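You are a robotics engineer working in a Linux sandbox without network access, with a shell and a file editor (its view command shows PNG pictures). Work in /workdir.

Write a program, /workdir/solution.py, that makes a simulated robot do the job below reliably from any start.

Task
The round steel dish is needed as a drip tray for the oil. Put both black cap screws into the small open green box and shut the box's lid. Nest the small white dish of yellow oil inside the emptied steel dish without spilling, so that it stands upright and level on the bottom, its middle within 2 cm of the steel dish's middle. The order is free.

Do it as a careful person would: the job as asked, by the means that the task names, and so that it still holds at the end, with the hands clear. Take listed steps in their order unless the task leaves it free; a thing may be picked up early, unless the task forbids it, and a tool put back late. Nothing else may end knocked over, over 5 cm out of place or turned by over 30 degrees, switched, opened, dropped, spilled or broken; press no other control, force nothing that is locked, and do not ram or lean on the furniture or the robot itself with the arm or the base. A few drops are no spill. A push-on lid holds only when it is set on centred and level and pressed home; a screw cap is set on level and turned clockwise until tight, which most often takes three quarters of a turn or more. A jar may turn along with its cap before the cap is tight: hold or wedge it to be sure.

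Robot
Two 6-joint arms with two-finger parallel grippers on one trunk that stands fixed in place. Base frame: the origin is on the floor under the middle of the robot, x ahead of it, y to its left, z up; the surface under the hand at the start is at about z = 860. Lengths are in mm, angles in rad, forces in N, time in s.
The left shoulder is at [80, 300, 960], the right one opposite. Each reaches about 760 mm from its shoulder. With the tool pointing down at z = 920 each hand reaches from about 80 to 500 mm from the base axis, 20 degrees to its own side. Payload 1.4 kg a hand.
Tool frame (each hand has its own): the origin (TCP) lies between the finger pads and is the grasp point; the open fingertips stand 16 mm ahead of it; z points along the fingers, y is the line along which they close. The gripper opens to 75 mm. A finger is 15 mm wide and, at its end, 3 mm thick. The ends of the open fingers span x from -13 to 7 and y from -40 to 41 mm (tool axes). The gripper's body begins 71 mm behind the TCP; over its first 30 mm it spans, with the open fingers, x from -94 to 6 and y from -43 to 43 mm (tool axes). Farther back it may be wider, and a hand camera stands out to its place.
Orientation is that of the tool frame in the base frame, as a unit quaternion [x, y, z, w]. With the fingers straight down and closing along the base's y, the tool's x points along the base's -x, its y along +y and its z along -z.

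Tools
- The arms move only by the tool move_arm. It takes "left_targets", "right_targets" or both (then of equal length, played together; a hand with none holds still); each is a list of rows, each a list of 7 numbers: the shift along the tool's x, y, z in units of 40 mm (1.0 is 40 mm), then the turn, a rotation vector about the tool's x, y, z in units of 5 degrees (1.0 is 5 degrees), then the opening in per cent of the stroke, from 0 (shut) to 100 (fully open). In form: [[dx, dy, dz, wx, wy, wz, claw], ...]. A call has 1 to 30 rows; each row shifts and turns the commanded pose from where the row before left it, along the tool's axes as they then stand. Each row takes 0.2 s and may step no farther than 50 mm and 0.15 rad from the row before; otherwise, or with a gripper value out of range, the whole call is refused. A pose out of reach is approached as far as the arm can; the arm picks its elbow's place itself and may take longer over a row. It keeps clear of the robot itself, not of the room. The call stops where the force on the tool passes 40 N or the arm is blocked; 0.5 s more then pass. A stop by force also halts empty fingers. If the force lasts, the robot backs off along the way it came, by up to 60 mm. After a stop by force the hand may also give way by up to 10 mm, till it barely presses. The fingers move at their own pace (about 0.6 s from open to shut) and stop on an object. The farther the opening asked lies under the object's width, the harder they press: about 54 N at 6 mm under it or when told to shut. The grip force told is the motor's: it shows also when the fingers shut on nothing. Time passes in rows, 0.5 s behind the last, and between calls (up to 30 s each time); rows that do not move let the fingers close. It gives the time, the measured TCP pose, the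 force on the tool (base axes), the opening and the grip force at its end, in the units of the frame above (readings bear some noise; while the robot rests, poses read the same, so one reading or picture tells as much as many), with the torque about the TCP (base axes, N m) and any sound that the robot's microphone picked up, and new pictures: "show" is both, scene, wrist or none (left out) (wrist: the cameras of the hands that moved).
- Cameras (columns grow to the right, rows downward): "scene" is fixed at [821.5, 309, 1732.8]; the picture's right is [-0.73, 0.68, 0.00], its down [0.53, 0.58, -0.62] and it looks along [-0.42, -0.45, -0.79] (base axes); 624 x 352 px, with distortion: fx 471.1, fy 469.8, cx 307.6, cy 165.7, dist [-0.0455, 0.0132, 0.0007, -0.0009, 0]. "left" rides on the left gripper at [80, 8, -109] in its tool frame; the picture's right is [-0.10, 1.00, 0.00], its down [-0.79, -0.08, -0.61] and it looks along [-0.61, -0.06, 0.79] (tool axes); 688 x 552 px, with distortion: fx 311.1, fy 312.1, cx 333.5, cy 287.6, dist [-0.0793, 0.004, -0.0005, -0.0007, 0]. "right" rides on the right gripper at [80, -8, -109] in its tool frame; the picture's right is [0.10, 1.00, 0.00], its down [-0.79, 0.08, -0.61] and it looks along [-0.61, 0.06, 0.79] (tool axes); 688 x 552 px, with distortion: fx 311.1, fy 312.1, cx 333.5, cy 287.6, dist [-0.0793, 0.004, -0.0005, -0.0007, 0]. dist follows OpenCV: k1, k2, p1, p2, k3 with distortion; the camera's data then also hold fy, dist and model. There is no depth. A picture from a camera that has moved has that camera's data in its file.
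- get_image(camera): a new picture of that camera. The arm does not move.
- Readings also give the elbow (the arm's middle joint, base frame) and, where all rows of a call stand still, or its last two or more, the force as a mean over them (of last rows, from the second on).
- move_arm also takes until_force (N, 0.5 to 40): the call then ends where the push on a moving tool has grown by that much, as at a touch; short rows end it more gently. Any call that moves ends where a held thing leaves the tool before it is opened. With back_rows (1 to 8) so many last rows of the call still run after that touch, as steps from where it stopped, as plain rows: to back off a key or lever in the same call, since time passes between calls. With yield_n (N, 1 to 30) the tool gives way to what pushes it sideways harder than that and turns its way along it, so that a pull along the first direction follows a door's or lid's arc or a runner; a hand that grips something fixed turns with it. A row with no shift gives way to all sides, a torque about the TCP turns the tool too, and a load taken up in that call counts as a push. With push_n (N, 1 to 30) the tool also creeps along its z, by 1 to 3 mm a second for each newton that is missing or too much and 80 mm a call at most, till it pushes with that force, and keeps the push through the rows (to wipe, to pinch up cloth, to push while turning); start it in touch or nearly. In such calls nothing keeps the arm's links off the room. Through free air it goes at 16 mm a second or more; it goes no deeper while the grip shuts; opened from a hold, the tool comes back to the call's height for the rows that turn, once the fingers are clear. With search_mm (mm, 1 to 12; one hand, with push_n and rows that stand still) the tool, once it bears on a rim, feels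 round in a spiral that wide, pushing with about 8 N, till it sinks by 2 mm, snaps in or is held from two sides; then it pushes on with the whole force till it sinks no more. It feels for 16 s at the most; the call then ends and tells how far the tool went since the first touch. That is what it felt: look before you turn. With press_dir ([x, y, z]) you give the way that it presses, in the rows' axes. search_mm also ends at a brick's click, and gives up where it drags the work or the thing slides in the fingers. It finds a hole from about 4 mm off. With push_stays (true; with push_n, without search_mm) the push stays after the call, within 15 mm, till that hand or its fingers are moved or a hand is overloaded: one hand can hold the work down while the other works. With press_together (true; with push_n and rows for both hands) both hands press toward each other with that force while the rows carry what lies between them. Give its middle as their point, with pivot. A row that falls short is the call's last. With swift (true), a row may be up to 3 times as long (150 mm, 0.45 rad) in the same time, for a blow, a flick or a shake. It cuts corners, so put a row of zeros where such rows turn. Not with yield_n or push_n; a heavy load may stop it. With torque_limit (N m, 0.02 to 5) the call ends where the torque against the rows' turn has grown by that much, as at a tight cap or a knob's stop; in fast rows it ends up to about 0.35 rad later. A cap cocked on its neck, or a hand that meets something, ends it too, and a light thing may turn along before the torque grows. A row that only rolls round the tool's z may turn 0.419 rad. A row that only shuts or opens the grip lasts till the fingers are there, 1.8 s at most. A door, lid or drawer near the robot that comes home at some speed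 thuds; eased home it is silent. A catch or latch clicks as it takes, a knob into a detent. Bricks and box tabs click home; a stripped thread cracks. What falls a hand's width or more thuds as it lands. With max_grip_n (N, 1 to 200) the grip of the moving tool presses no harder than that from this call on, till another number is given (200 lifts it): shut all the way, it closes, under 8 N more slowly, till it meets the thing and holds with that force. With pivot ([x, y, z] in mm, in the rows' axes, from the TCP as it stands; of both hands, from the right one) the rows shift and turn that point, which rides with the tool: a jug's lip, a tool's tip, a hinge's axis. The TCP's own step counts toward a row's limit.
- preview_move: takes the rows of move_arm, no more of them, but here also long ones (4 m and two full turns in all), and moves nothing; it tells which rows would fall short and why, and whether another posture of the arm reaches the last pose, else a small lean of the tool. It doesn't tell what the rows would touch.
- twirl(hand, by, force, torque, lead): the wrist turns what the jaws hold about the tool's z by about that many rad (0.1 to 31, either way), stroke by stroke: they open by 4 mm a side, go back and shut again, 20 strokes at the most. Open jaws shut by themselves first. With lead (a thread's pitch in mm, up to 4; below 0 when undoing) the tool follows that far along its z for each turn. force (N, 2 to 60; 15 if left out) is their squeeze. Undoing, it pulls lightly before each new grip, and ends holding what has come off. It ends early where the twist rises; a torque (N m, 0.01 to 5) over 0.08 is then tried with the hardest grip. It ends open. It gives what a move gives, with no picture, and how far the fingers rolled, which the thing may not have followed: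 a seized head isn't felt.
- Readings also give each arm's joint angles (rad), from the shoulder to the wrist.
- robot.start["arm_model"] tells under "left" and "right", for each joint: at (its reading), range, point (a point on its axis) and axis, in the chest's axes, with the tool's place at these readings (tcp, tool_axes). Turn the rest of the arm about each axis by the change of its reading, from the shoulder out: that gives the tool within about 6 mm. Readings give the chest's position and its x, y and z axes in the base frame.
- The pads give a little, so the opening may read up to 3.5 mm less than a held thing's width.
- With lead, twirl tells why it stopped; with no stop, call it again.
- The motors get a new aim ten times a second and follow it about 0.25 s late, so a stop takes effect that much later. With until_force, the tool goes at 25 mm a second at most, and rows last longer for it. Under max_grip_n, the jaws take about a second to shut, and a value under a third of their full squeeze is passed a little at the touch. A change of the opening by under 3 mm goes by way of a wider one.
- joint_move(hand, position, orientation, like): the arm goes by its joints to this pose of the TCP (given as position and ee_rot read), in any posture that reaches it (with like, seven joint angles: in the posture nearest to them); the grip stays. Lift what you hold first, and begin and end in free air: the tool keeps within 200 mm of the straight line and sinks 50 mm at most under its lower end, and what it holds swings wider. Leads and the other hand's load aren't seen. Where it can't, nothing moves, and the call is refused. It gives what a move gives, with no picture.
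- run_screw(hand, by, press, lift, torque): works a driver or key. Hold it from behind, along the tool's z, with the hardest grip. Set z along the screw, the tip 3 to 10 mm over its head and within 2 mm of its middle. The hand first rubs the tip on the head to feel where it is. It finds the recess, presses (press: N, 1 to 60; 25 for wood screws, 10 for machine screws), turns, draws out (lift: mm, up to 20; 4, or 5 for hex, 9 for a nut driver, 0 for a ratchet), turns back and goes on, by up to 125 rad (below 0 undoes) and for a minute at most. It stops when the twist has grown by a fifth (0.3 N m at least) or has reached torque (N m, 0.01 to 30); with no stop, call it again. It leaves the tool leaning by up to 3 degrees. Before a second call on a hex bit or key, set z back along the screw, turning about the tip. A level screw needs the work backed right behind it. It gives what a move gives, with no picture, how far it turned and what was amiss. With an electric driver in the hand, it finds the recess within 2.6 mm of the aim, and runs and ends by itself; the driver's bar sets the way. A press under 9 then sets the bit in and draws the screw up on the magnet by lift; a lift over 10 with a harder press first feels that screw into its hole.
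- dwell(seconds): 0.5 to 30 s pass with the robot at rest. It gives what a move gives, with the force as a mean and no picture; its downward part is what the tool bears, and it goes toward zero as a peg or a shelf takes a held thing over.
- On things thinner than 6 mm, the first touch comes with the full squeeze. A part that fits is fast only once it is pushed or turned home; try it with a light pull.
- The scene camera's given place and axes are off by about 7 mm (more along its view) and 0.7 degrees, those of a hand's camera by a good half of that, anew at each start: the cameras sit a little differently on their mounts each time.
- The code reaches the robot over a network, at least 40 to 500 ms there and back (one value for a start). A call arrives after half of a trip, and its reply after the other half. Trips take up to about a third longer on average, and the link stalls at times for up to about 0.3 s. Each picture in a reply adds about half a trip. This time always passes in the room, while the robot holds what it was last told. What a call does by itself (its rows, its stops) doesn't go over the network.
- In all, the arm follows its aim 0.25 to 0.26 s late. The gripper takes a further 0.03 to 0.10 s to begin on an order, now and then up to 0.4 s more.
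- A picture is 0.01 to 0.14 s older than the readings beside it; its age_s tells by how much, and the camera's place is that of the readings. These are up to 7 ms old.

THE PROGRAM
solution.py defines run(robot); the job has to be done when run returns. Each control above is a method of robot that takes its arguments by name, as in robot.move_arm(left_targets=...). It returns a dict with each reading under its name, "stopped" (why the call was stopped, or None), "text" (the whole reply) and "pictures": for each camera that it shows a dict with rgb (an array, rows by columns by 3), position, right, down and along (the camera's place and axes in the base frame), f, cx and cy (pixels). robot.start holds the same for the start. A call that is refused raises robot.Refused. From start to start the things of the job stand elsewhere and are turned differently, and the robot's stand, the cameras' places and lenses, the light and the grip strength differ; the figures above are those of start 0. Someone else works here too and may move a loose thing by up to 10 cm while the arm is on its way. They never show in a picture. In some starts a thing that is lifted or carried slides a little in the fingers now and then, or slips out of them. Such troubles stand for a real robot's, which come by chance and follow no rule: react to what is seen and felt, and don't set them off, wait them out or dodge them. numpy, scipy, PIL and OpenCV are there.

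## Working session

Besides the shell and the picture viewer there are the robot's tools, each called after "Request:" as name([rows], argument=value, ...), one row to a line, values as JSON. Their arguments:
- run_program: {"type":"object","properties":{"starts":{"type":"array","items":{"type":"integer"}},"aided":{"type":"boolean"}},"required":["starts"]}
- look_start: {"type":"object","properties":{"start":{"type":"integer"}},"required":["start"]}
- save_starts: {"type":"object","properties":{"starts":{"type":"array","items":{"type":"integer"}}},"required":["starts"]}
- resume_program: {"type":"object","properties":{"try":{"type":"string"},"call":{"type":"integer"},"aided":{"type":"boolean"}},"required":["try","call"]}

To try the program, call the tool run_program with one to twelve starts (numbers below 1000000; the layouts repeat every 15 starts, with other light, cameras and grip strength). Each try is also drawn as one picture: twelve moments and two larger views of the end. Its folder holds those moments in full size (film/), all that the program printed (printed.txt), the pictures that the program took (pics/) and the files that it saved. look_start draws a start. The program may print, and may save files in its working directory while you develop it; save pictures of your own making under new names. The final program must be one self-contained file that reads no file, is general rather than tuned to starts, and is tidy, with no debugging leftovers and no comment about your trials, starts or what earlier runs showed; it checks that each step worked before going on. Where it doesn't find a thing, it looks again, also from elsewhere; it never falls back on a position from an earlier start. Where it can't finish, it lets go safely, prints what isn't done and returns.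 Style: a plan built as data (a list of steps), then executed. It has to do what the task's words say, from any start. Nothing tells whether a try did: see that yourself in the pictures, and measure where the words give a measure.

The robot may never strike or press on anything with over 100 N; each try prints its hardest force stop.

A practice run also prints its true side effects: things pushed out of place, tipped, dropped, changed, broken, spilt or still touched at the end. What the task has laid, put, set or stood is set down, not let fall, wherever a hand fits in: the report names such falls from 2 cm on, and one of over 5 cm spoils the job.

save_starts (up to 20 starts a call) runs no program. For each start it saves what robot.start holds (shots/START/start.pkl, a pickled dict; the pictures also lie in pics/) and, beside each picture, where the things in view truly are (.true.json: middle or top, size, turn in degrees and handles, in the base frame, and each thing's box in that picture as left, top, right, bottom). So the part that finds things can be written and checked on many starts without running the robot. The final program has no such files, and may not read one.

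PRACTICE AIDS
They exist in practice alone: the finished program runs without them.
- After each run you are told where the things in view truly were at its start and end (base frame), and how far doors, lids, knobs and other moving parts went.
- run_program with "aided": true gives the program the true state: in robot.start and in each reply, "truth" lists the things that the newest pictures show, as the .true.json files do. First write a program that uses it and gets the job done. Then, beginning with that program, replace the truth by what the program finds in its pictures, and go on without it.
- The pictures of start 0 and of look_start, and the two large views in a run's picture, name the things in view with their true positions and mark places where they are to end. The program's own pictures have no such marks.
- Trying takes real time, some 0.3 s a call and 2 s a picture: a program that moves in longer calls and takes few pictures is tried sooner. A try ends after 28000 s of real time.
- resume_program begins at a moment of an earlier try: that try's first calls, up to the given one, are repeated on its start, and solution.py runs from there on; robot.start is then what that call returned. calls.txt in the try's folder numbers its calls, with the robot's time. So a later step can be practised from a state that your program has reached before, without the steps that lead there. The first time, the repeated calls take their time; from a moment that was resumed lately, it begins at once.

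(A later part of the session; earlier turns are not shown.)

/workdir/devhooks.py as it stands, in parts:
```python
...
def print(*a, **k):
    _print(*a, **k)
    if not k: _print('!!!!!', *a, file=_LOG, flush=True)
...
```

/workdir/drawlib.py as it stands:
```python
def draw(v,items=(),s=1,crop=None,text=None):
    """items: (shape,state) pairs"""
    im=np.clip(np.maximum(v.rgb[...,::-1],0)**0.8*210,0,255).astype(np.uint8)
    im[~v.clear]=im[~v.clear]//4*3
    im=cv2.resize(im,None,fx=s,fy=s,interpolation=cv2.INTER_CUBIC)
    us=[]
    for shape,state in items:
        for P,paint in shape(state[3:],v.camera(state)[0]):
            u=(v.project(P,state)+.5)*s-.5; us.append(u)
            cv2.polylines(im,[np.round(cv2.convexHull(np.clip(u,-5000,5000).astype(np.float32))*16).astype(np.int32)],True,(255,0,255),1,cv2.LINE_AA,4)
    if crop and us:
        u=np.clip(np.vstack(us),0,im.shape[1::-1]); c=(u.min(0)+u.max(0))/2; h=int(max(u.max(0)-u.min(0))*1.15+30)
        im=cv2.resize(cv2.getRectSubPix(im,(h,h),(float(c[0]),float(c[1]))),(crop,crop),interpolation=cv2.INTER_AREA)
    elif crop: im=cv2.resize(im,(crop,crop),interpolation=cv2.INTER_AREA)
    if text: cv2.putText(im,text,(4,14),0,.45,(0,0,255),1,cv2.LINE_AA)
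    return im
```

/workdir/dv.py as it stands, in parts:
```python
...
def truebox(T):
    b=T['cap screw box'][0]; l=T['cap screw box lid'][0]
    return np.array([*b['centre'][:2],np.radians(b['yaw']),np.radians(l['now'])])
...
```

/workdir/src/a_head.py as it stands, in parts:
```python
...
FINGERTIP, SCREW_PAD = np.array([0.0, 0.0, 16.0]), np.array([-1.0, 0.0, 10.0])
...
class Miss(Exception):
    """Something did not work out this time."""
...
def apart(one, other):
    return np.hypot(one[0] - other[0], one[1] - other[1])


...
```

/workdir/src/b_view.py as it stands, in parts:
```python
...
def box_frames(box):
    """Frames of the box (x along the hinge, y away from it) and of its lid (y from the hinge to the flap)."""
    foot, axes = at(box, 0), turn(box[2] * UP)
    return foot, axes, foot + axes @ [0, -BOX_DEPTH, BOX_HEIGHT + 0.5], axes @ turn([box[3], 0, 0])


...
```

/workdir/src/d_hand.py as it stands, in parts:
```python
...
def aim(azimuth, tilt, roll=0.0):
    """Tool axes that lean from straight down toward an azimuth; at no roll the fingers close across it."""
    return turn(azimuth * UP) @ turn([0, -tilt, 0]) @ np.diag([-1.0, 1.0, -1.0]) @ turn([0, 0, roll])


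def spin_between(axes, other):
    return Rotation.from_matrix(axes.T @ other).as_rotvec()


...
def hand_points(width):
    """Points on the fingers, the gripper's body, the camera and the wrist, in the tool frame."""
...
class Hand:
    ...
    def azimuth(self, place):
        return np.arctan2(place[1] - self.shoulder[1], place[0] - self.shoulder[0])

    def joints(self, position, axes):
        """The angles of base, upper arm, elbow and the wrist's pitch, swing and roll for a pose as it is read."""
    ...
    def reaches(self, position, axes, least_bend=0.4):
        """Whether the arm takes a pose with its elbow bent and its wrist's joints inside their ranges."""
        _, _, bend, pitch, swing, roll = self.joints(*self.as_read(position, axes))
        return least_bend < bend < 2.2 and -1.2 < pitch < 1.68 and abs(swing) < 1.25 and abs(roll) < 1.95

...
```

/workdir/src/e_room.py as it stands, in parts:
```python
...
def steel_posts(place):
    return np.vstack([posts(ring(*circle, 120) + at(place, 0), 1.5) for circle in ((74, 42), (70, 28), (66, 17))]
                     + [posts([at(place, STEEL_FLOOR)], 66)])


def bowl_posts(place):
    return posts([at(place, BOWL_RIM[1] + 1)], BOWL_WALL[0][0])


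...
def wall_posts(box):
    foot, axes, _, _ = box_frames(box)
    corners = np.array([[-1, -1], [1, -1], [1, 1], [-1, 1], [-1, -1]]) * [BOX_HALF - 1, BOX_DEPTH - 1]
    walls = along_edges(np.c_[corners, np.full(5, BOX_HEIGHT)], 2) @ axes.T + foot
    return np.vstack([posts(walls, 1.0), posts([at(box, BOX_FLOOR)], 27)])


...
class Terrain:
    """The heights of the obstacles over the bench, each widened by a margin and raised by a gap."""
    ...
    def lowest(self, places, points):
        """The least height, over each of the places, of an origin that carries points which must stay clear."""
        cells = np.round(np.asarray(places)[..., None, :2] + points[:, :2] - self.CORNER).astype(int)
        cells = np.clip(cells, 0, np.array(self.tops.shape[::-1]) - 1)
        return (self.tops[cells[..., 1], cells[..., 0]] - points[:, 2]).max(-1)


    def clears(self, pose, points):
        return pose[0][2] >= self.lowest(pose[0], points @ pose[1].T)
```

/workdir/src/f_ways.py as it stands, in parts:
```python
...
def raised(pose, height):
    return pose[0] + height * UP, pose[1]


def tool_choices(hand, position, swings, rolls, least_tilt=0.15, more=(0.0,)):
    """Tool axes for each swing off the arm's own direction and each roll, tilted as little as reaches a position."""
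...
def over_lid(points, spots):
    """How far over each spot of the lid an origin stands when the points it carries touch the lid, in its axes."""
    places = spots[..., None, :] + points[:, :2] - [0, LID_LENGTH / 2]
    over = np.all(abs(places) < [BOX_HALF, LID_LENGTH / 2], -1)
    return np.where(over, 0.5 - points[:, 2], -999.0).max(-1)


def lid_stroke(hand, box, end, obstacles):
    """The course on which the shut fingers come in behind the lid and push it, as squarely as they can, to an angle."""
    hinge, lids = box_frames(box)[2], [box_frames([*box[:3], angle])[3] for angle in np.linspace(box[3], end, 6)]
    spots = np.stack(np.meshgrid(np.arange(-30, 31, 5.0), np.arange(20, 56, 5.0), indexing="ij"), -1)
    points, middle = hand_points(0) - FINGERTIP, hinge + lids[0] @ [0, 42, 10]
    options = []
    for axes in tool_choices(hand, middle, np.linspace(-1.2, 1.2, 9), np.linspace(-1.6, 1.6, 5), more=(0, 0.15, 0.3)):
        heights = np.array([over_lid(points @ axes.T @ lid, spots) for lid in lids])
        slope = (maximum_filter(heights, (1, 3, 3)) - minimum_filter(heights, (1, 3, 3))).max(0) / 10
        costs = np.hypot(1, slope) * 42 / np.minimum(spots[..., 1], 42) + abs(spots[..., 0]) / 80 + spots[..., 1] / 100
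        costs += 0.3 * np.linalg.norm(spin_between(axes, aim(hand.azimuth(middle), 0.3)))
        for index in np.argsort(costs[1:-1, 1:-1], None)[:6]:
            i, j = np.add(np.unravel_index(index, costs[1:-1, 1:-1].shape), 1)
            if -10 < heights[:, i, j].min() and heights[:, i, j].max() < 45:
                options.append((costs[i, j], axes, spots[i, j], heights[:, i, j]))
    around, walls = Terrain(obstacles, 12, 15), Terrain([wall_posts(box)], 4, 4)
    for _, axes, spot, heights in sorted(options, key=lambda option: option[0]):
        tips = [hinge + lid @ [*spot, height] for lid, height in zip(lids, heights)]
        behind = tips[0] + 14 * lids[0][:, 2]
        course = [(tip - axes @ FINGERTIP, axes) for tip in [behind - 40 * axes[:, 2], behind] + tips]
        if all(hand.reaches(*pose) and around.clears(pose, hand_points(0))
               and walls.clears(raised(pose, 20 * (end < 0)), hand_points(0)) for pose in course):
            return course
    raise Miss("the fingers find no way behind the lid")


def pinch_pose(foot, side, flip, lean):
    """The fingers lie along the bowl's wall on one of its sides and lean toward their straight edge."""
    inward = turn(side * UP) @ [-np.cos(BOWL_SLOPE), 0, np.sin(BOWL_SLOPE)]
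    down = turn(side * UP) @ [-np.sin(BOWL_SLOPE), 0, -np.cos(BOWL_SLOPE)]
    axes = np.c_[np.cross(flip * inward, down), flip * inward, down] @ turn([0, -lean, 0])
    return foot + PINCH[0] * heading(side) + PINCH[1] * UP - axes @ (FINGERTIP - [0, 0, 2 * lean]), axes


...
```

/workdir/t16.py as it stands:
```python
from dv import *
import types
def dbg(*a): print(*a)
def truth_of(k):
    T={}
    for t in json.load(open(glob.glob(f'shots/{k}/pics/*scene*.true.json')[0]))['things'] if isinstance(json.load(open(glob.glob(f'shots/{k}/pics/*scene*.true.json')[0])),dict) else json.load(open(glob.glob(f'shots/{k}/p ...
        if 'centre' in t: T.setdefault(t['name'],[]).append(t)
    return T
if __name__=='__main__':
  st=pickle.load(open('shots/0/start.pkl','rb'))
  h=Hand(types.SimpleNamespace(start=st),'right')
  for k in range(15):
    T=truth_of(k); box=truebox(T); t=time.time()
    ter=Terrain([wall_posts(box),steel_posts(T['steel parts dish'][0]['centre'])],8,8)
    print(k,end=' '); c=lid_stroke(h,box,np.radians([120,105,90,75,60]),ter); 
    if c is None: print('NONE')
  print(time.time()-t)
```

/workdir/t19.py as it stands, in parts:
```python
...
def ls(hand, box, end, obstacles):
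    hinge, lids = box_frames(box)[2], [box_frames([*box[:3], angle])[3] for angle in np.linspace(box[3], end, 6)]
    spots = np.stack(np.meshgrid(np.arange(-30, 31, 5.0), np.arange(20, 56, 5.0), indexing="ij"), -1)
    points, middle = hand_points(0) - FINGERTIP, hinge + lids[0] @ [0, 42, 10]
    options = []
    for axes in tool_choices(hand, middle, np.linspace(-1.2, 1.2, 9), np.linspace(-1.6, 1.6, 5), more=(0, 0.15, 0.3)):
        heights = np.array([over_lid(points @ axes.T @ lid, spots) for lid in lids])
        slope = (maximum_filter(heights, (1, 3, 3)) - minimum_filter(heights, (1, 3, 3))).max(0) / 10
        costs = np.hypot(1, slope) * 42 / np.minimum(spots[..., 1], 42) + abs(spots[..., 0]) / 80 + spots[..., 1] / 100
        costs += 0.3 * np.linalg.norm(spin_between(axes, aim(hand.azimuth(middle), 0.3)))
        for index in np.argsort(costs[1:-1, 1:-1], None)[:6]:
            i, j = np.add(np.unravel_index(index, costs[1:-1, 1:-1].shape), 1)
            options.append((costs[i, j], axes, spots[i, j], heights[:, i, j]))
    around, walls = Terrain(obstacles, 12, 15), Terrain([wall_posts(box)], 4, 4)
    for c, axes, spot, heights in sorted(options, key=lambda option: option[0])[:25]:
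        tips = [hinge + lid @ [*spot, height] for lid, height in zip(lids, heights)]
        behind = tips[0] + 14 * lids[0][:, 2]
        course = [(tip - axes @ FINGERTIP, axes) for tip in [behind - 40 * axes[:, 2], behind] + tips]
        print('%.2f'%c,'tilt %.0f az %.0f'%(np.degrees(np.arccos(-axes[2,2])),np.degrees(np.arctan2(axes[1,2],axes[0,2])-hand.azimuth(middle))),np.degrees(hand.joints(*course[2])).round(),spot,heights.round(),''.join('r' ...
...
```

View /workdir/runs/016_start8/film.png

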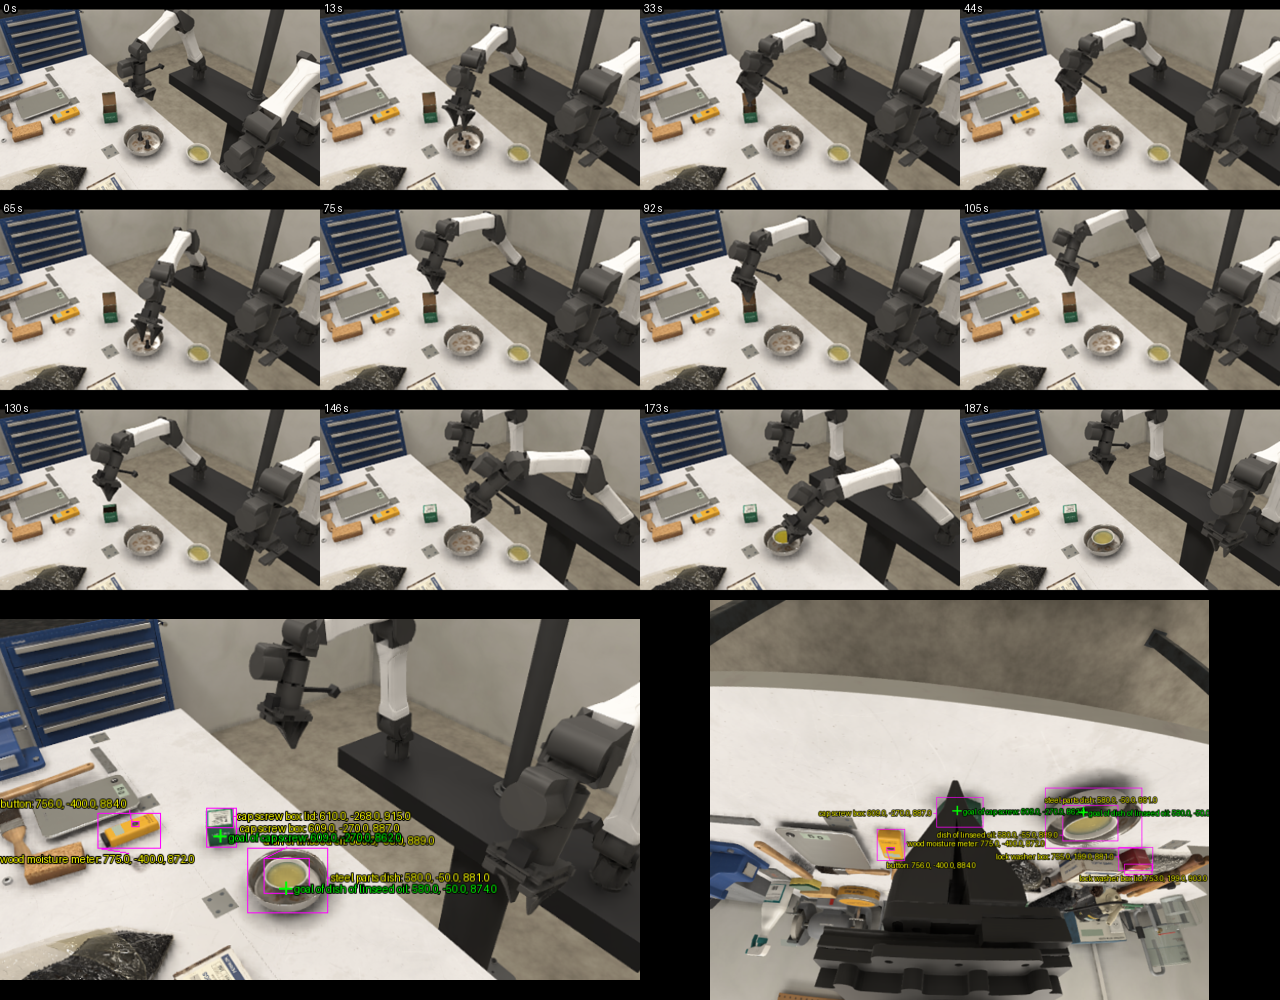

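```bash
cd /workdir && cut -c1-170 runs/016_start8/dbg.txt | awk '/seat_screw/{n++} n>=2'
```

```text
===== seat_screw
   TRUE cap screw [571.0, -274.0, 992.0] -114.0 10 
#38 t74.8 r 19r 258.2mm -> [ 569.5 -275.8 1005. ] F [13.8  0.5  5.1] w 11.0 
  v8 find_box lv [-2.  -1.5] 3.3 n [ 612.6 -270.3] [332.5 120. ] m0.89/272
  screw_seat [ 603.8 -263.3  912.1] tilt 32 q [ 1. 47. 50. 55.  1. 27.] open 0.0 fall 13.7
   TRUE cap screw [607.0, -271.0, 953.0] -138.0 18 
#40 t80.3 r 14r 66.5mm -> [ 605.1 -273.1  966.1] F [7.1 0.1 3.5] w 11.0 
   TRUE cap screw [607.0, -271.0, 952.0] -138.0 18 
  v9 find_box lv [-2.1 -1. ] 0.8 n [ 612.1 -268.1] [332.6 119.6] m0.90/303
   TRUE cap screw [610.0, -271.0, 929.0] -138.0 18 
#42 t82.7 r 4r 10.6mm -> [ 607.3 -272.7  941.8] F [ 0.8 -0.3 -0.8] w 11.0 
   TRUE cap screw [604.0, -258.0, 895.0] -139.0 19 
#43 t85.4 r 9r 44.6mm -> [ 601.8 -260.   907.4] F [-11.3  -0.2  -1.3] w 11.0 
   TRUE cap screw [607.0, -258.0, 900.0] -138.0 18 
#44 t86.6 r 2r 17.1mm -> [ 605.1 -260.3  913.6] F [-2.8 -0.7 -4.1] w 11.0 
   TRUE cap screw [607.0, -258.0, 899.0] -138.0 18 
#45 t87.9 r 2r 6.1mm -> [ 604.7 -262.1  911.6] F [4.1 0.3 0.3] w 11.0 
   TRUE cap screw [606.0, -255.0, 878.0] -138.0 0 
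   TRUE cap screw [618.0, -279.0, 878.0] -147.0 0 
   TRUE cap screw box [609.0, -270.0, 887.0] -25.0 0 
   TRUE cap screw box lid [589.0, -313.0, 938.0]   129.6
#46 t89.4 r 2r 0.0mm -> [ 605.5 -262.8  911.6] F [ 6.6 -0.1  0.7] w 19.2 
#47 t92.4 r 11r 45.7mm -> [ 606.7 -274.   966.4] F [-12.    0.4  -3.3] w 19.2 
#48 t95.5 r 11r 58.2mm -> [ 567.1 -270.2 1005.9] F [-6.  -0.4 -3.2] w 19.2 
  v10 find_box lv [-2.3 -1.3] 3.8 n [ 610.8 -272.2] [334.7 128.5] m0.96/301
  v10 find_screws NONE
  v10 find_screws NONE
#50 t98.2 r 5r 9.2mm -> [ 565.9 -274.   992.6] F [7.5 0.8 3.3] w 19.2 
  v11 find_box lv [-2.3 -1.2] 3.3 n [ 611.  -275.1] [334.5 128.6] m0.96/302
#52 t100.5 r 2r 0.0mm -> [ 565.9 -274.3  992.4] F [ 1.4  0.6 -1.4] w 0.0 
  lid_stroke [ 602.3 -278.4  958.8] tilt 46 q [-7. 53. 56. 47. 26. 18.] open 0.0 
#53 t104.9 r 11r 101.7mm -> [ 545.8 -364.2  975.5] F [0.5 0.2 1.8] w 0.0 
  v12 find_box lv [-2.6 -1.6] 1.5 n [ 613.  -269.7] [335.4 129.1] m0.98/222
#55 t107.0 r 2r 9.6mm -> [ 546.7 -354.9  973.7] F [-5.8  1.6 -1.5] w 0.0 
  v13 find_box lv [-2.5 -1.6] 1.6 n [ 613.  -268.1] [335.7 128.9] m1.00/207
#57 t109.5 r 5r 40.9mm -> [ 571.3 -338.4  946.4] F [-7.2  1.6 -1.2] w 0.0 
   TRUE cap screw box lid [607.0, -274.0, 933.0]   36.1
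#58 t114.7 r 22r 75.1mm -> [ 604.4 -270.8  955.5] F [-3.2 -1.   1.2] w 0.0 
#59 t116.3 r 4r 28.5mm -> [ 605.4 -271.2  980.3] F [ 2.3 -1.2  0.6] w 0.0 
#60 t119.2 r 10r 39.3mm -> [ 567.6 -270.   992.4] F [-10.8  -1.   -4.3] w 0.0 
  v14 find_box lv [-2.  -1.2] 3.8 n [ 610.7 -271.1] [334.8  36.4] m0.98/206
  lid_stroke [ 609.5 -256.3  922.2] tilt 32 q [ 5. 43. 42. 60. -1.  1.] open 0.0 
#62 t123.0 r 5r 21.2mm -> [ 580.8 -274.3  997.9] F [ 6.6 -0.1  2.4] w 0.0 
  v15 find_box lv [-1.9 -1.2] 3.3 n [ 611.1 -273.6] [334.5  36.7] m0.97/219
#64 t124.9 r 2r 8.7mm -> [ 580.6 -276.8  996.2] F [-8.7  0.3 -4.2] w 0.0 
#65 t126.1 r 2r 13.2mm -> [ 581.4 -277.  1007.8] F [-4.1  1.1 -2.7] w 0.0 
#66 t127.3 r 2r 10.3mm -> [ 581.8 -276.1  993.3] F [13.6  0.5  4.6] w 0.0 
#67 t128.5 r 2r 2.9mm -> [ 581.2 -277.3 1001.6] F [-10.1   0.7  -3.6] w 0.0 
#68 t130.3 r 5r 43.0mm -> [ 600.1 -274.8  961.5] F [-8.  -0.1 -2.9] w 0.0 
   TRUE cap screw [607.0, -255.0, 878.0] -138.0 0 
   TRUE cap screw box lid [610.0, -268.0, 915.0]   -0.0
#69 t134.0 r 14r 39.4mm -> [ 612.2 -258.8  930.8] F [7.1 0.2 3.7] w 0.0  heard: click
#70 t135.4 r 3r 6.6mm -> [ 607.2 -259.1  933.3] F [-7.7 -0.6 -2. ] w 0.0 
#71 t137.5 r 6r 81.3mm -> [ 564.9 -277.9  992.8] F [3.  0.1 0.2] w 0.0 
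  v16 find_box lv [-1.9 -1.3] 3.3 n [ 611.6 -273.3] [334.6   0.2] m0.91/139
#73 t141.2 r 10r 176.8mm -> [ 394.9 -299.2 1009.8] F [4.9 0.2 1.3] w 0.0 
===== pick_bowl
#74 t145.7 l 18r 354.3mm -> [545.9 -23.7 994.3] F [-9.   7.  -4.5] w 26.4 
  v17 find_steel lv [-0.5 -1.5] 4.6 n [585.4 -49.5] [] m0.80/240
#76 t149.7 l 9r 207.3mm -> [407.2 126.5 995.8] F [ 2.3 -0.8 -0.2] w 26.4 
  v18 find_bowl lv [-0.2 -2.1] 4.7 n [461.3 120. ] [] m0.97/194
  bowl_pinch [451.9 162.5 892.2] tilt 43 q [-17.  81. 110.  18.  -1. -23.] open 26.0 
#78 t153.8 l 11r 102.2mm -> [452.1 162.3 915.2] F [ 0.4 -0.5  2.6] w 26.4 
  v19 find_bowl lv [-0.4 -2.2] 5.7 n [462.7 118. ] [] m0.94/194
#80 t156.2 l 4r 17.3mm -> [452.8 160.3 897.9] F [-0.3  0.8  2. ] w 26.4 
#81 t157.6 l 3r 12.2mm -> [453.3 159.8 886.2] F [0.4 0.9 1.9] w 26.4 
   TRUE dish of linseed oil [457.0, 116.0, 877.0] 173.0 5 
#82 t159.1 l 2r 0.0mm -> [454.2 158.5 887.1] F [-1.9  0.5  3.1] w 3.6 
===== seat_bowl
   TRUE dish of linseed oil [452.0, 119.0, 930.0] 173.0 4 
#83 t162.1 l 11r 77.5mm -> [449.5 160.1 943.3] F [ 0.1  1.2 -6.1] w 3.6 
   TRUE dish of linseed oil [578.0, -48.0, 935.0] 173.0 3 
#84 t166.7 l 19r 208.9mm -> [575.8  -5.1 950.3] F [-12.6   8.2  -5. ] w 3.6 
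  v20 find_steel lv [-0.4 -2. ] 4.1 n [585.2 -49.4] [] m0.75/218
   TRUE dish of linseed oil [582.0, -50.0, 942.0] 173.0 3 
#86 t169.2 l 2r 15.1mm -> [579.7  -7.4 957.8] F [10.3 -5.8  1.2] w 3.6 
   TRUE dish of linseed oil [580.0, -51.0, 938.0] 173.0 2 
#87 t170.4 l 2r 5.2mm -> [576.9  -7.9 953.9] F [ 9.  -4.6  1.3] w 3.6 
   TRUE dish of linseed oil [577.0, -52.0, 895.0] 173.0 2 
#88 t172.6 l 7r 41.9mm -> [573.9 -10.3 911. ] F [-1.   0.9 -1.2] w 3.4 
   TRUE dish of linseed oil [579.0, -54.0, 890.0] 173.0 2 
#89 t174.2 l 4r 11.0mm -> [577.9  -9.9 905.2] F [ 3.2 -2.6 -0.5] w 3.4 
   TRUE dish of linseed oil [580.0, -55.0, 889.0] 174.0 0 
#90 t176.1 l 2r 0.0mm -> [577.6 -10.1 904.9] F [-1.3  1.2 -1. ] w 26.4 
#91 t178.5 l 7r 29.7mm -> [581.1  -9.7 942.5] F [-10.9   6.9  -4.3] w 26.4 
===== check_bowl
#92 t181.4 l 10r 63.8mm -> [548.7 -24.3 994.3] F [-2.3  2.5 -1.1] w 26.4 
  v21 find_steel lv [-0.5 -1.8] 4.3 n [585.3 -49.8] [] m0.69/240
  v21 find_bowl lv [-0.3 -1.8] -10.0 n [584.9 -54.7] [] m0.95/202
#94 t186.9 l 18r 358.1mm -> [ 389.4  299.  1011.4] F [ 3.6 -1.4  1.3] w 26.4 
!!!!! The job is done.
```

```bash
cd /workdir && for d in runs/016_start8 runs/016_start3; do stat -c '%y %n' $d/v01.jpg $d/dbg.txt | cut -c12-19,36-; done; grep -n -E "lid_stroke|box lid|cap screw box \[|!!!|click|screw_seat|screw_grasp|linseed" runs/016_start3/dbg.txt | cut -c1-150
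```

```text
08:46:41 runs/016_start8/v01.jpg
08:51:37 runs/016_start8/dbg.txt
08:46:42 runs/016_start3/v01.jpg
08:51:48 runs/016_start3/dbg.txt
3:   TRUE cap screw box [556.0, -238.0, 887.0] 83.0 0 
4:   TRUE cap screw box lid [599.0, -243.0, 941.0]   120.0
5:   TRUE dish of linseed oil [435.0, 261.0, 875.0] 46.0 0 
18:  screw_grasp [528.2 -76.3 909.8] tilt 23 q [26. 43. 40. 69. -0.  0.] open 36 
34:  screw_seat [ 564.  -248.3  902.4] tilt 20 q [  6.  45.  46.  74.  14. -71.] open 0.0 fall 1.0
61:  screw_grasp [527.9 -25.7 909. ] tilt 32 q [30. 46. 49. 55. -0.  0.] open 36 
76:  screw_seat [ 550.  -233.9  905. ] tilt 20 q [ 5. 47. 49. 68.  4. 18.] open 0.0 fall 4.0
94:  lid_stroke [ 551.2 -259.9  956.5] tilt 72 q [-13.  57.  79.  23.  63.   4.] open 0.0 
100:   TRUE cap screw box [556.0, -238.0, 887.0] 84.0 0 
101:   TRUE cap screw box lid [561.0, -238.0, 934.0]   39.7
103:   TRUE cap screw box lid [561.0, -238.0, 934.0]   39.6
107:  lid_stroke [ 534.9 -235.4  920.2] tilt 29 q [ 8. 60. 68. 53. -0.  0.] open 0.0 
114:   TRUE cap screw box [558.0, -237.0, 887.0] 84.0 0 
115:   TRUE cap screw box lid [556.0, -237.0, 915.0]   -0.0
116:#57 t124.0 r 15r 57.2mm -> [ 538.3 -237.7  930.5] F [5.1 0.6 7. ] w 0.0  heard: click
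117:   TRUE cap screw box [559.0, -237.0, 887.0] 84.0 0 
133:   TRUE dish of linseed oil [436.0, 262.0, 876.0] 48.0 3 
136:   TRUE dish of linseed oil [429.0, 263.0, 934.0] 48.0 2 
138:   TRUE dish of linseed oil [531.0, -46.0, 934.0] 48.0 4 
141:   TRUE dish of linseed oil [530.0, -50.0, 939.0] 48.0 0 
143:   TRUE dish of linseed oil [530.0, -52.0, 893.0] 48.0 1 
145:   TRUE dish of linseed oil [530.0, -52.0, 890.0] 48.0 1 
147:   TRUE dish of linseed oil [530.0, -53.0, 889.0] 48.0 0 
155:!!!!! The job is done.
```

```bash
cd /workdir && cat > t20.py <<'EOF'
from t16 import *
import dv
G=dv.__dict__
st=pickle.load(open('shots/0/start.pkl','rb'))
class R: start=st
hand=Hand(R,'right')
for k in range(15):
    T=truth_of(k); box=truebox(T); steel=np.array(T['steel parts dish'][0]['centre'][:2]); bowl=np.array(T['dish of linseed oil'][0]['centre'][:2])
    others=[(n,t['centre'],t.get('size')) for n,ts in T.items() for t in ts if n not in('cap screw','cap screw box','cap screw box lid','steel parts dish','dish of linseed oil','parts dish') and apart(t['centre'],box)<230]
    print(k,box[:2],np.degrees(box[2]),'steel',steel,'bowl',bowl,others)
EOF
python t20.py | cut -c1-330; ls shots/4/pics
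```

```text
0 [ 562. -306.] -41.0 steel [530.   0.] bowl [500. 144.] [('button', [706.0, -350.0, 884.0], None), ('wood moisture meter', [725.0, -350.0, 872.0], [48.0, 130.0, 24.0])]
1 [ 520. -284.] -124.0 steel [580. -50.] bowl [543. 115.] []
2 [ 624. -350.] 46.0 steel [580. -50.] bowl [541. 118.] [('button', [756.0, -400.0, 884.0], None), ('wood moisture meter', [775.0, -400.0, 872.0], [48.0, 130.0, 24.0])]
3 [ 556. -238.] 83.0 steel [530. -50.] bowl [435. 261.] []
4 [ 684. -193.] 113.0 steel [580.   0.] bowl [485. 163.] [('button', [756.0, -350.0, 884.0], None), ('wood moisture meter', [775.0, -350.0, 872.0], [48.0, 130.0, 24.0])]
5 [ 542. -290.] -167.0 steel [580. -50.] bowl [625. 128.] []
6 [ 682. -243.] -179.0 steel [ 530. -100.] bowl [511. 176.] [('button', [706.0, -450.0, 884.0], None), ('wood moisture meter', [725.0, -450.0, 872.0], [48.0, 130.0, 24.0])]
7 [ 509. -405.] 148.0 steel [ 530. -100.] bowl [560. 122.] [('button', [706.0, -450.0, 884.0], None), ('wood moisture meter', [725.0, -450.0, 872.0], [48.0, 130.0, 24.0])]
8 [ 610. -268.] -27.0 steel [580. -50.] bowl [457. 117.] [('button', [756.0, -400.0, 884.0], None), ('wood moisture meter', [775.0, -400.0, 872.0], [48.0, 130.0, 24.0])]
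9 [ 713. -343.] -89.0 steel [ 580. -100.] bowl [610.  62.] [('button', [756.0, -450.0, 884.0], None), ('wood moisture meter', [775.0, -450.0, 872.0], [48.0, 130.0, 24.0])]
10 [ 565. -344.] 52.0 steel [580. -50.] bowl [493. 254.] [('button', [756.0, -400.0, 884.0], None), ('wood moisture meter', [775.0, -400.0, 872.0], [48.0, 130.0, 24.0])]
11 [ 558. -242.] -163.0 steel [480. -50.] bowl [543. 207.] [('button', [656.0, -400.0, 884.0], None), ('wood moisture meter', [675.0, -400.0, 872.0], [48.0, 130.0, 24.0])]
12 [ 504. -171.] 150.0 steel [630.  50.] bowl [652. 258.] []
13 [ 618. -303.] 167.0 steel [580. -50.] bowl [621. 248.] [('button', [756.0, -400.0, 884.0], None), ('wood moisture meter', [775.0, -400.0, 872.0], [48.0, 130.0, 24.0])]
14 [ 578. -291.] -76.0 steel [480. -50.] bowl [492. 157.] [('button', [656.0, -400.0, 884.0], None), ('wood moisture meter', [675.0, -400.0, 872.0], [48.0, 130.0, 24.0])]
000_left.json
000_left.png
000_left.true.json
000_right.json
000_right.png
000_right.true.json
000_scene.json
000_scene.png
000_scene.true.json
```

```bash
cd /workdir && sed -i 's/^            options.append((costs\[i, j\], axes, spots\[i, j\], heights\[:, i, j\]))/            if -10 < heights[:, i, j].min() and heights[:, i, j].max() < 45: options.append((costs[i, j], axes, spots[i, j], heights[:, i, j]))/' t19.py && python t19.py 4 0.75; python t19.py 4 1.3
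```

```text
[ 684. -193.] [113. 120.] [580.   0.] [485. 163.]
2.60 tilt 77 az -34 [ 25.  21.  24.  15. -47. -32.] [20. 45.] [19. 20. 19. 18. 13. 10.] .r......
2.62 tilt 86 az -34 [ 25.  20.  34.  -7. -49. -41.] [15. 45.] [23. 25. 25. 24. 16. 14.] ara.....
2.63 tilt 77 az -34 [ 25.  22.  27.  13. -47. -32.] [20. 40.] [19. 20. 19. 18. 15. 11.] .r......
2.63 tilt 86 az -34 [ 26.  22.  37.  -8. -49. -41.] [20. 45.] [17. 19. 20. 19. 16. 12.] aaa.....
2.65 tilt 80 az -34 [ 22.  31.  43.   2. -45.  10.] [15. 50.] [17. 20. 21. 21. 15. 12.] aaaaaa.a
2.65 tilt 86 az -34 [ 25.  21.  36.  -9. -49. -41.] [15. 40.] [23. 25. 25. 24. 21. 14.] aaaa....
2.66 tilt 86 az -34 [ 26.  23.  39. -10. -49. -41.] [20. 40.] [17. 19. 20. 19. 16. 13.] aaa.....
2.67 tilt 95 az -34 [ 26.  19.  40. -28. -49. -51.] [20. 45.] [16. 18. 20. 19. 18. 14.] aaaaaaaa
2.67 tilt 86 az -34 [ 25.  20.  31.  -5. -49. -41.] [15. 50.] [23. 25. 25. 19. 16. 13.] ara.....
2.68 tilt 95 az -34 [ 25.  18.  39. -29. -49. -51.] [15. 40.] [21. 24. 25. 25. 23. 18.] aaaaaaaa
2.69 tilt 95 az -34 [ 26.  19.  42. -30. -49. -51.] [20. 40.] [16. 18. 20. 19. 18. 15.] aaaaaaaa
2.70 tilt 95 az -34 [ 25.  17.  38. -27. -49. -51.] [15. 45.] [21. 24. 25. 25. 20. 18.] aaaaaaaa
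2.80 tilt 77 az -34 [ 25.  19.  21.  18. -47. -32.] [20. 50.] [19. 20. 19. 13. 11.  9.] .rr.....
2.81 tilt 77 az -34 [ 25.  23.  30.  11. -47. -32.] [20. 35.] [19. 20. 19. 18. 15. 11.] .r......
2.84 tilt 86 az -34 [ 26.  23.  41. -11. -49. -41.] [20. 35.] [17. 19. 20. 19. 16. 13.] aaaa...a
3.12 tilt 80 az -34 [ 23.  32.  45.   1. -46.  10.] [20. 50.] [11. 14. 15. 16. 15. 12.] aaaaaa.a
3.15 tilt 92 az -52 [ 25.  18.  38. -24. -66.  42.] [15. 40.] [32. 32. 30. 21. 12.  9.] aaaaaaaa
3.16 tilt 72 az -34 [ 22.  29.  32.  23. -43.  18.] [25. 45.] [13.  8.  7.  8.  8.  8.] araaaa..
3.17 tilt 92 az -52 [ 25.  19.  39. -24. -66.  42.] [20. 45.] [25. 26. 24. 13.  8.  7.] aaaaaaaa
3.20 tilt 89 az -34 [ 24.  31.  55. -22. -48.   1.] [25. 40.] [11.  9.  9. 10. 11. 10.] aaaaaaaa
3.21 tilt 92 az -52 [ 25.  20.  41. -26. -66.  42.] [20. 40.] [25. 26. 24. 21. 12.  7.] aaaaaaaa
3.23 tilt 89 az -34 [ 24.  29.  50. -20. -47.   1.] [20. 45.] [21. 12. 15. 16. 16. 15.] aaaaaaaa
3.29 tilt 89 az -34 [ 24.  29.  52. -21. -47.   1.] [20. 40.] [21. 18. 15. 16. 16. 15.] aaaaaaaa
3.32 tilt 89 az -34 [ 23.  26.  48. -20. -47.   1.] [15. 40.] [30. 21. 21. 21. 21. 19.] aaaaaaaa
3.33 tilt 92 az -52 [ 24.  14.  32. -21. -65.  42.] [10. 40.] [41. 42. 39. 21. 12. 12.] araaaaaa
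[ 684. -193.] [113. 120.] [580.   0.] [485. 163.]
2.61 tilt 77 az -34 [ 25.  21.  24.  15. -47. -32.] [20. 45.] [19. 19. 20. 19. 19. 18.] .r......
2.62 tilt 86 az -34 [ 25.  20.  34.  -7. -49. -41.] [15. 45.] [23. 24. 25. 25. 25. 24.] araa....
2.63 tilt 86 az -34 [ 26.  22.  37.  -8. -49. -41.] [20. 45.] [17. 19. 19. 20. 19. 19.] aaa.....
2.64 tilt 77 az -34 [ 25.  22.  27.  13. -47. -32.] [20. 40.] [19. 19. 20. 19. 19. 18.] .r......
2.65 tilt 80 az -34 [ 22.  31.  43.   2. -45.  10.] [15. 50.] [17. 19. 20. 21. 21. 21.] aaaaaaaa
2.65 tilt 86 az -34 [ 25.  21.  36.  -9. -49. -41.] [15. 40.] [23. 24. 25. 25. 25. 24.] aaaa....
2.65 tilt 95 az -34 [ 25.  17.  38. -27. -49. -51.] [15. 45.] [21. 23. 24. 25. 25. 25.] aaaaaaaa
2.66 tilt 86 az -34 [ 26.  23.  39. -10. -49. -41.] [20. 40.] [17. 19. 19. 20. 19. 19.] aaaa....
2.67 tilt 95 az -34 [ 26.  19.  40. -28. -49. -51.] [20. 45.] [16. 18. 19. 19. 20. 19.] aaaaaaaa
2.82 tilt 77 az -34 [ 25.  23.  30.  11. -47. -32.] [20. 35.] [19. 19. 20. 19. 19. 18.] .r......
2.84 tilt 86 az -34 [ 25.  21.  38. -10. -49. -41.] [15. 35.] [23. 24. 25. 25. 25. 24.] aaaaa...
2.85 tilt 77 az -34 [ 25.  19.  21.  18. -47. -32.] [20. 50.] [19. 19. 20. 19. 19. 13.] .rr.....
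2.87 tilt 77 az -34 [ 25.  18.  19.  17. -47. -32.] [15. 45.] [25. 25. 26. 25. 24. 20.] .rrr....
2.88 tilt 77 az -34 [ 24.  16.  16.  18. -46. -32.] [10. 45.] [35. 35. 35. 34. 27. 21.] .rrrr...
3.12 tilt 80 az -34 [ 23.  32.  45.   1. -46.  10.] [20. 50.] [11. 13. 14. 15. 15. 16.] aaaaaaaa
3.16 tilt 72 az -34 [ 22.  29.  32.  23. -43.  18.] [25. 45.] [13.  9.  7.  6.  7.  8.] araaaaaa
3.22 tilt 92 az -52 [ 25.  20.  41. -26. -66.  42.] [20. 40.] [25. 26. 25. 25. 23. 21.] aaaaaaaa
3.27 tilt 92 az -52 [ 25.  19.  39. -24. -66.  42.] [20. 45.] [25. 26. 25. 25. 20. 16.] aaaaaaaa
3.30 tilt 92 az -52 [ 25.  18.  38. -24. -66.  42.] [15. 40.] [32. 32. 32. 31. 29. 21.] aaaaaaaa
3.46 tilt 83 az -52 [ 24.  19.  29.   6. -64.  60.] [15. 40.] [36. 36. 35. 33. 25. 17.] araaaaaa
3.49 tilt 83 az -52 [ 25.  22.  33.   6. -65.  61.] [20. 45.] [26. 26. 25. 24. 17. 12.] araaaaaa
3.52 tilt 80 az -34 [ 23.  32.  46.   0. -46.  10.] [25. 45.] [14. 12.  8.  6.  7.  7.] aaaaaaaa
3.55 tilt 83 az -52 [ 25.  23.  35.   4. -65.  61.] [20. 40.] [26. 26. 25. 24. 22. 17.] aaaaaaaa
3.55 tilt 83 az -52 [ 25.  26.  39.   4. -65.  61.] [25. 45.] [16. 16. 16. 15. 14. 12.] aaaaaaaa
3.56 tilt 80 az -34 [ 23.  29.  42.   1. -46.  10.] [20. 40.] [26. 21. 14. 15. 15. 16.] aaaaaaaa
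```

View /workdir/shots/4/pics/000_scene.png

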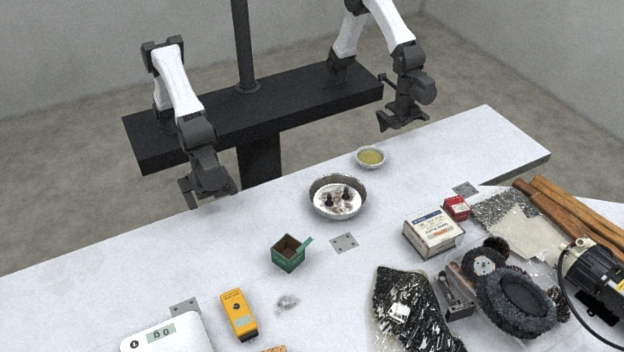

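```bash
cd /workdir && python - <<'EOF'
import re
p='src/f_ways.py'; s=open(p).read()
old=s[s.index("def lid_stroke"):s.index("def pinch_pose")]
new='''def lid_pushes(hand, hinge, lids):
    """Ways to push the lid through its frames, the squarest first: tool axes and the fingertip's places."""
    spots = np.stack(np.meshgrid(np.arange(-30, 31, 5.0), np.arange(20, 56, 5.0), indexing="ij"), -1)
    points, middle, options = hand_points(0) - FINGERTIP, hinge + lids[0] @ [0, 42, 22], []
    for axes in tool_choices(hand, middle, np.linspace(-1.2, 1.2, 13), np.linspace(-1.6, 1.6, 7), more=(0, 0.15, 0.3)):
        heights = np.array([over_lid(points @ axes.T @ lid, spots) for lid in lids])
        slope = (maximum_filter(heights, (1, 3, 3)) - minimum_filter(heights, (1, 3, 3))).max(0) / 10
        costs = np.hypot(1, slope) * 42 / np.minimum(spots[..., 1], 42) + abs(spots[..., 0]) / 80 + spots[..., 1] / 100
        costs += 0.3 * np.linalg.norm(spin_between(axes, aim(hand.azimuth(middle), 0.3)))
        costs[(heights.min(0) < -10) | (heights.max(0) > 45)] = np.inf
        for index in np.argsort(costs[1:-1, 1:-1], None)[:6]:
            i, j = np.add(np.unravel_index(index, costs[1:-1, 1:-1].shape), 1)
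            tips = [hinge + lid @ [*spots[i, j], height] for lid, height in zip(lids, heights[:, i, j])]
            options.append((costs[i, j], axes, tips))
    return [option[1:] for option in sorted(options, key=lambda option: option[0]) if option[0] < 4]


def lid_stroke(hand, box, end, obstacles):
    """The course on which the shut fingers come in behind the lid and push it to an angle."""
    hinge, lids = box_frames(box)[2], [box_frames([*box[:3], angle])[3] for angle in np.linspace(box[3], end, 6)]
    pushes, points, walls = lid_pushes(hand, hinge, lids), hand_points(0), Terrain([wall_posts(box)], 4, 4)
    for gap in (14, 8):
        around = Terrain(obstacles, gap, gap)
        for axes, tips in pushes:
            behind = tips[0] + gap * lids[0][:, 2]
            course = [(tip - axes @ FINGERTIP, axes) for tip in [behind - 40 * axes[:, 2], behind] + tips]
            if all(hand.reaches(*pose, gap / 35) and around.clears(pose, points)
                   and walls.clears(raised(pose, 20 * (end < 0)), points) for pose in course):
                return course
    raise Miss("the fingers find no way behind the lid")


'''
s=s.replace(old,new); open(p,'w').write(s)
EOF
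cat > t21.py <<'EOF'
from t16 import *
import dv
st=pickle.load(open('shots/0/start.pkl','rb'))
class R: start=st
hand=Hand(R,'right')
if sys.argv[1]=='map':
  for d in map(int,sys.argv[2:]):
    row=[]
    for phi in range(-180,180,30):
        box=np.array([60+d*np.cos(.05),-300+d*np.sin(.05),np.radians(90+phi)+.05,2.1])
        t=time.time()
        try:
            c=lid_stroke(hand,box,.75,[]); row.append('%d/%d'%(np.degrees(np.arccos(-c[0][1][2,2])),np.degrees(hand.joints(*c[2])[4])))
        except Miss: row.append('--')
    print(d,row,'%.1fs'%(time.time()-t),flush=True)
else:
  for k in range(15):
    T=truth_of(k); box=truebox(T); steel=np.array(T['steel parts dish'][0]['centre'][:2]); bowl=np.array(T['dish of linseed oil'][0]['centre'][:2])
    c=lid_stroke(hand,box,.75,[steel_posts(steel),bowl_posts(bowl)]); _,_,h,L=box_frames(box)
    print(k,'tilt %.0f'%np.degrees(np.arccos(-c[0][1][2,2])),np.degrees(hand.joints(*c[1])).round(),(c[2][0]+c[2][1]@FINGERTIP-h)@L)
EOF
python t21.py all & python t21.py map 420 500 580 630 670 700; wait
```

```text
0 tilt 29 [-17.  55.  53.  75.  23.   9.] [-0. 45.  9.]
1 tilt 26 [ 14.  74.  80.  61. -12.  -3.] [ 0.  45.  15.1]
2 tilt 72 [-23.  34.  42.  26.  55.   2.] [ 0.  45.  17.1]
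3 tilt 72 [-12.  28.  33.  47.  66.  12.] [-0. 40. 28.]
420 ['25/3', '25/12', '25/20', '25/23', '31/28', '37/35', '28/-22', '37/-35', '31/-28', '25/-23', '25/-20', '25/-12'] 3.5s
500 ['25/4', '25/11', '31/25', '31/19', '60/56', '74/68', '71/-67', '74/-68', '60/-56', '31/-19', '31/-25', '25/-11'] 2.7s
580 ['37/0', '42/19', '40/17', '42/26', '63/48', '88/62', '85/-63', '88/-62', '63/-48', '42/-26', '40/-17', '42/-19'] 2.6s
630 ['48/0', '51/12', '51/22', '57/34', '68/41', '77/45', '--', '77/-45', '68/-41', '57/-34', '51/-22', '51/-12'] 2.7s
670 ['57/-12', '60/12', '60/25', '68/40', '71/27', '85/56', '--', '85/-56', '71/-27', '68/-40', '60/-25', '60/-12'] 2.8s
700 ['63/0', '65/0', '65/14', '71/28', '77/18', '--', '--', '--', '77/-18', '71/-28', '65/-14', '65/0'] 2.7sTraceback (most recent call last):
  File "/workdir/t21.py", line 19, in <module>
    c=lid_stroke(hand,box,.75,[steel_posts(steel),bowl_posts(bowl)]); _,_,h,L=box_frames(box)
  File "/workdir/src/f_ways.py", line 112, in lid_stroke
    raise Miss("the fingers find no way behind the lid")
dv.Miss: the fingers find no way behind the lid
```

```bash
cd /workdir && cat > t22.py <<'EOF'
from t16 import *
st=pickle.load(open('shots/0/start.pkl','rb'))
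class R: start=st
hand=Hand(R,'right')
print([ (np.round(j['range'],2),j['at']) for j in st['arm_model']['right']['joints']] if 'joints' in st['arm_model']['right'] else st['arm_model']['right'])
k=4
T=truth_of(k); box=truebox(T); steel=np.array(T['steel parts dish'][0]['centre'][:2])
hinge, lids = box_frames(box)[2], [box_frames([*box[:3], angle])[3] for angle in np.linspace(box[3], .75, 6)]
spots = np.stack(np.meshgrid(np.arange(-30, 31, 5.0), np.arange(20, 56, 5.0), indexing="ij"), -1)
P=hand_points(0); points=P-FINGERTIP; az=hand.azimuth(box)
around=Terrain([steel_posts(steel)],8,0)
out=[]
for sw,ro,ti in product(np.radians([-60,-50,-42,-34,-26,-18,34,45,55]),np.radians(np.arange(-105,106,30)),np.radians([66,72,78,84,90])):
    axes=aim(az+sw,ti,ro)
    heights = np.array([over_lid(points @ axes.T @ lid, spots) for lid in lids])
    slope = (maximum_filter(heights, (1, 3, 3)) - minimum_filter(heights, (1, 3, 3))).max(0) / 10
    costs = np.hypot(1, slope) * 42 / np.minimum(spots[..., 1], 42) + abs(spots[..., 0]) / 80 + spots[..., 1] / 100
    costs[(heights.min(0) < -10) | (heights.max(0) > 45)] = np.inf
    for index in np.argsort(costs[1:-1, 1:-1], None)[:8]:
        i, j = np.add(np.unravel_index(index, costs[1:-1, 1:-1].shape), 1)
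        if not costs[i,j]<4: break
        tips = [hinge + lid @ [*spots[i, j], height] for lid, height in zip(lids, heights[:, i, j])]
        behind = tips[0] + 10 * lids[0][:, 2]
        course = [(tip - axes @ FINGERTIP, axes) for tip in [behind - 40 * axes[:, 2], behind] + tips]
        if all(hand.reaches(*p,.3) for p in course):
            cl=min(p[0][2]-around.lowest(p[0],P@axes.T) for p in course)
            if cl>5: out.append((costs[i,j],np.degrees([sw,ro,ti]),spots[i,j],slope[i,j],cl,np.degrees(hand.joints(*course[1])).round())); break
for o in sorted(out,key=lambda o:o[0])[:25]: print('%.2f'%o[0],o[1],o[2],'slope %.2f clear %.0f'%o[3:5],o[5])
EOF
python t22.py
```

```text
{'at': [0.00052, 0.46426, 0.0, 1.62752, 1.03777, 1.56382, -0.00489], 'range': [[-2.58309, 3.01942], [-1.53589, 2.05949], [0.0, 0.0], [0.03491, 3.05433], [-1.53589, 1.53589], [0.03491, 3.10669], [-2.05949, 2.05949]], 'point': [[60.0, -300.0, -40.9], [80.0, -300.0, 0.0], [80.0, -300.0, 0.0], [198.2, -299.9, 236.0], [440.6, -299.8, 166.1], [481.0, -299.8, 92.6], [441.9, -299.6, 56.8]], 'axis': [[0.0, 0.0, 1.0], [-0.0005, 1.0, 0.0], [0.0, 0.0, 0.0], [-0.0005, 1.0, 0.0], [-0.0005, 1.0, 0.0], [-0.9999, -0.0005, -0.0119], [0.0119, 0.0069, -0.9999]], 'slides': [False, False, False, False, False, False, False], 'tcp': [399.4, -298.9, -74.7], 'tool_axes': [[-0.9999, -0.0055, -0.0119], [-0.0056, 1.0, 0.0069], [0.0119, 0.0069, -0.9999]]}
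2.20 [-34. -75.  84.] [20. 45.] slope 1.12 clear 14 [ 26.  11.  18.   3. -50. -68.]
2.27 [-34. -45.  84.] [15. 45.] slope 1.29 clear 8 [ 25.  15.  22.   2. -49. -38.]
2.27 [-34. -75.  90.] [20. 50.] slope 1.15 clear 11 [ 27.  10.  22. -12. -51. -75.]
2.28 [-34. -45.  78.] [20. 40.] slope 1.18 clear 21 [ 25.  16.  18.  16. -48. -31.]
2.66 [-26. -45.  84.] [25. 45.] slope 1.61 clear 13 [ 25.  27.  45. -10. -41. -40.]
2.67 [-26. -45.  78.] [25. 45.] slope 1.62 clear 28 [ 24.  27.  38.   4. -39. -35.]
2.69 [-26. -15.  72.] [25. 45.] slope 1.65 clear 23 [ 22.  31.  36.  17. -36.  -1.]
2.69 [-26. -45.  72.] [25. 45.] slope 1.65 clear 42 [ 24.  23.  25.  21. -38. -30.]
2.73 [-26. -15.  78.] [25. 50.] slope 1.64 clear 11 [ 23.  32.  43.   4. -38.  -6.]
2.86 [-50.  75.  78.] [15. 45.] slope 1.98 clear 24 [ 24.  15.  20.  21. -62.  98.]
2.92 [-50.  75.  84.] [20. 45.] slope 1.99 clear 13 [ 25.  21.  38.  -3. -64.  88.]
3.75 [-50.  75.  72.] [20. 30.] slope 2.06 clear 31 [ 24.  16.  17.  35. -59. 107.]
```

```bash
cd /workdir && sed -i 's/hinge + lids\[0\] @ \[0, 42, 22\], \[\]/hinge + lids[0] @ [0, 42, 0], []/; s/np.linspace(-1.6, 1.6, 7), more=(0, 0.15, 0.3))/np.linspace(-1.6, 1.6, 7), more=(0, 0.1, 0.2, 0.35))/' src/f_ways.py && (python t21.py all & python t21.py map 420 500 580 630 650 670 700; wait)
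```

```text
420 ['28/0', '28/14', '28/24', '28/26', '34/32', '34/28', '28/-22', '34/-28', '34/-32', '28/-26', '28/-24', '28/-14'] 3.5s
0 tilt 37 [-20.  58.  61.  66.  32.   7.] [ 0.  45.   7.9]
1 tilt 29 [ 15.  76.  83.  58. -15.  -2.] [ 0.  45.  12.7]
2 tilt 72 [-23.  33.  40.  28.  56.   1.] [-0.  45.  16.7]
3 tilt 72 [-12.  36.  41.  46.  66. -18.] [-5.  45.  18.5]
4 tilt 77 [ 24.  14.  16.  16. -46. -48.] [ 5.  45.  41.6]
5 tilt 32 [ 19.  44.  36.  86. -29.   6.] [-0.  40.   6.9]
6 tilt 57 [ 21.  33.  30.  46. -37.  -1.] [ 0. 40.  6.]
7 tilt 37 [  6.  42.  35.  83. -35.   6.] [ 0. 40. 11.]
8 tilt 34 [-10.  53.  52.  61.  17.   4.] [-0.  45.   8.4]
9 tilt 54 [-4. 59. 72. 22.  0. -0.] [-0.  45.   7.9]
10 tilt 66 [-24.  33.  32.  60.  61. -24.] [ 0.  45.  15.7]
11 tilt 32 [ 21.  57.  57.  63. -16.  -3.] [-0.  45.   7.8]
12 tilt 54 [ 38.  39.  38.  71. -52.   4.] [-0.  45.  13.7]
13 tilt 49 [ 17.  33.  23.  69. -40.  16.] [ 0.  40.   6.9]
14 tilt 32 [-1. 72. 79. 52.  0. -1.] [-0.  45.  13.7]
500 ['28/0', '31/15', '31/26', '28/18', '60/56', '71/66', '74/-69', '71/-66', '60/-56', '28/-18', '31/-26', '31/-15'] 4.8s
580 ['45/0', '48/13', '45/21', '45/29', '71/55', '71/54', '80/-61', '71/-54', '71/-55', '45/-29', '45/-21', '48/-13'] 4.3s
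630 ['48/0', '51/24', '51/23', '57/36', '77/57', '71/41', '77/-57', '71/-41', '77/-57', '57/-36', '51/-23', '51/-24'] 3.7s
650 ['51/0', '57/26', '51/23', '63/39', '77/45', '85/36', '--', '85/-36', '77/-45', '63/-39', '51/-23', '57/-26'] 3.0s
670 ['57/-12', '57/25', '57/25', '63/27', '68/27', '85/35', '--', '85/-35', '68/-27', '63/-27', '57/-25', '57/-25'] 3.8s
700 ['63/0', '60/14', '60/14', '71/29', '74/17', '85/43', '--', '85/-43', '74/-17', '71/-29', '60/-14', '60/-14'] 3.9s
```

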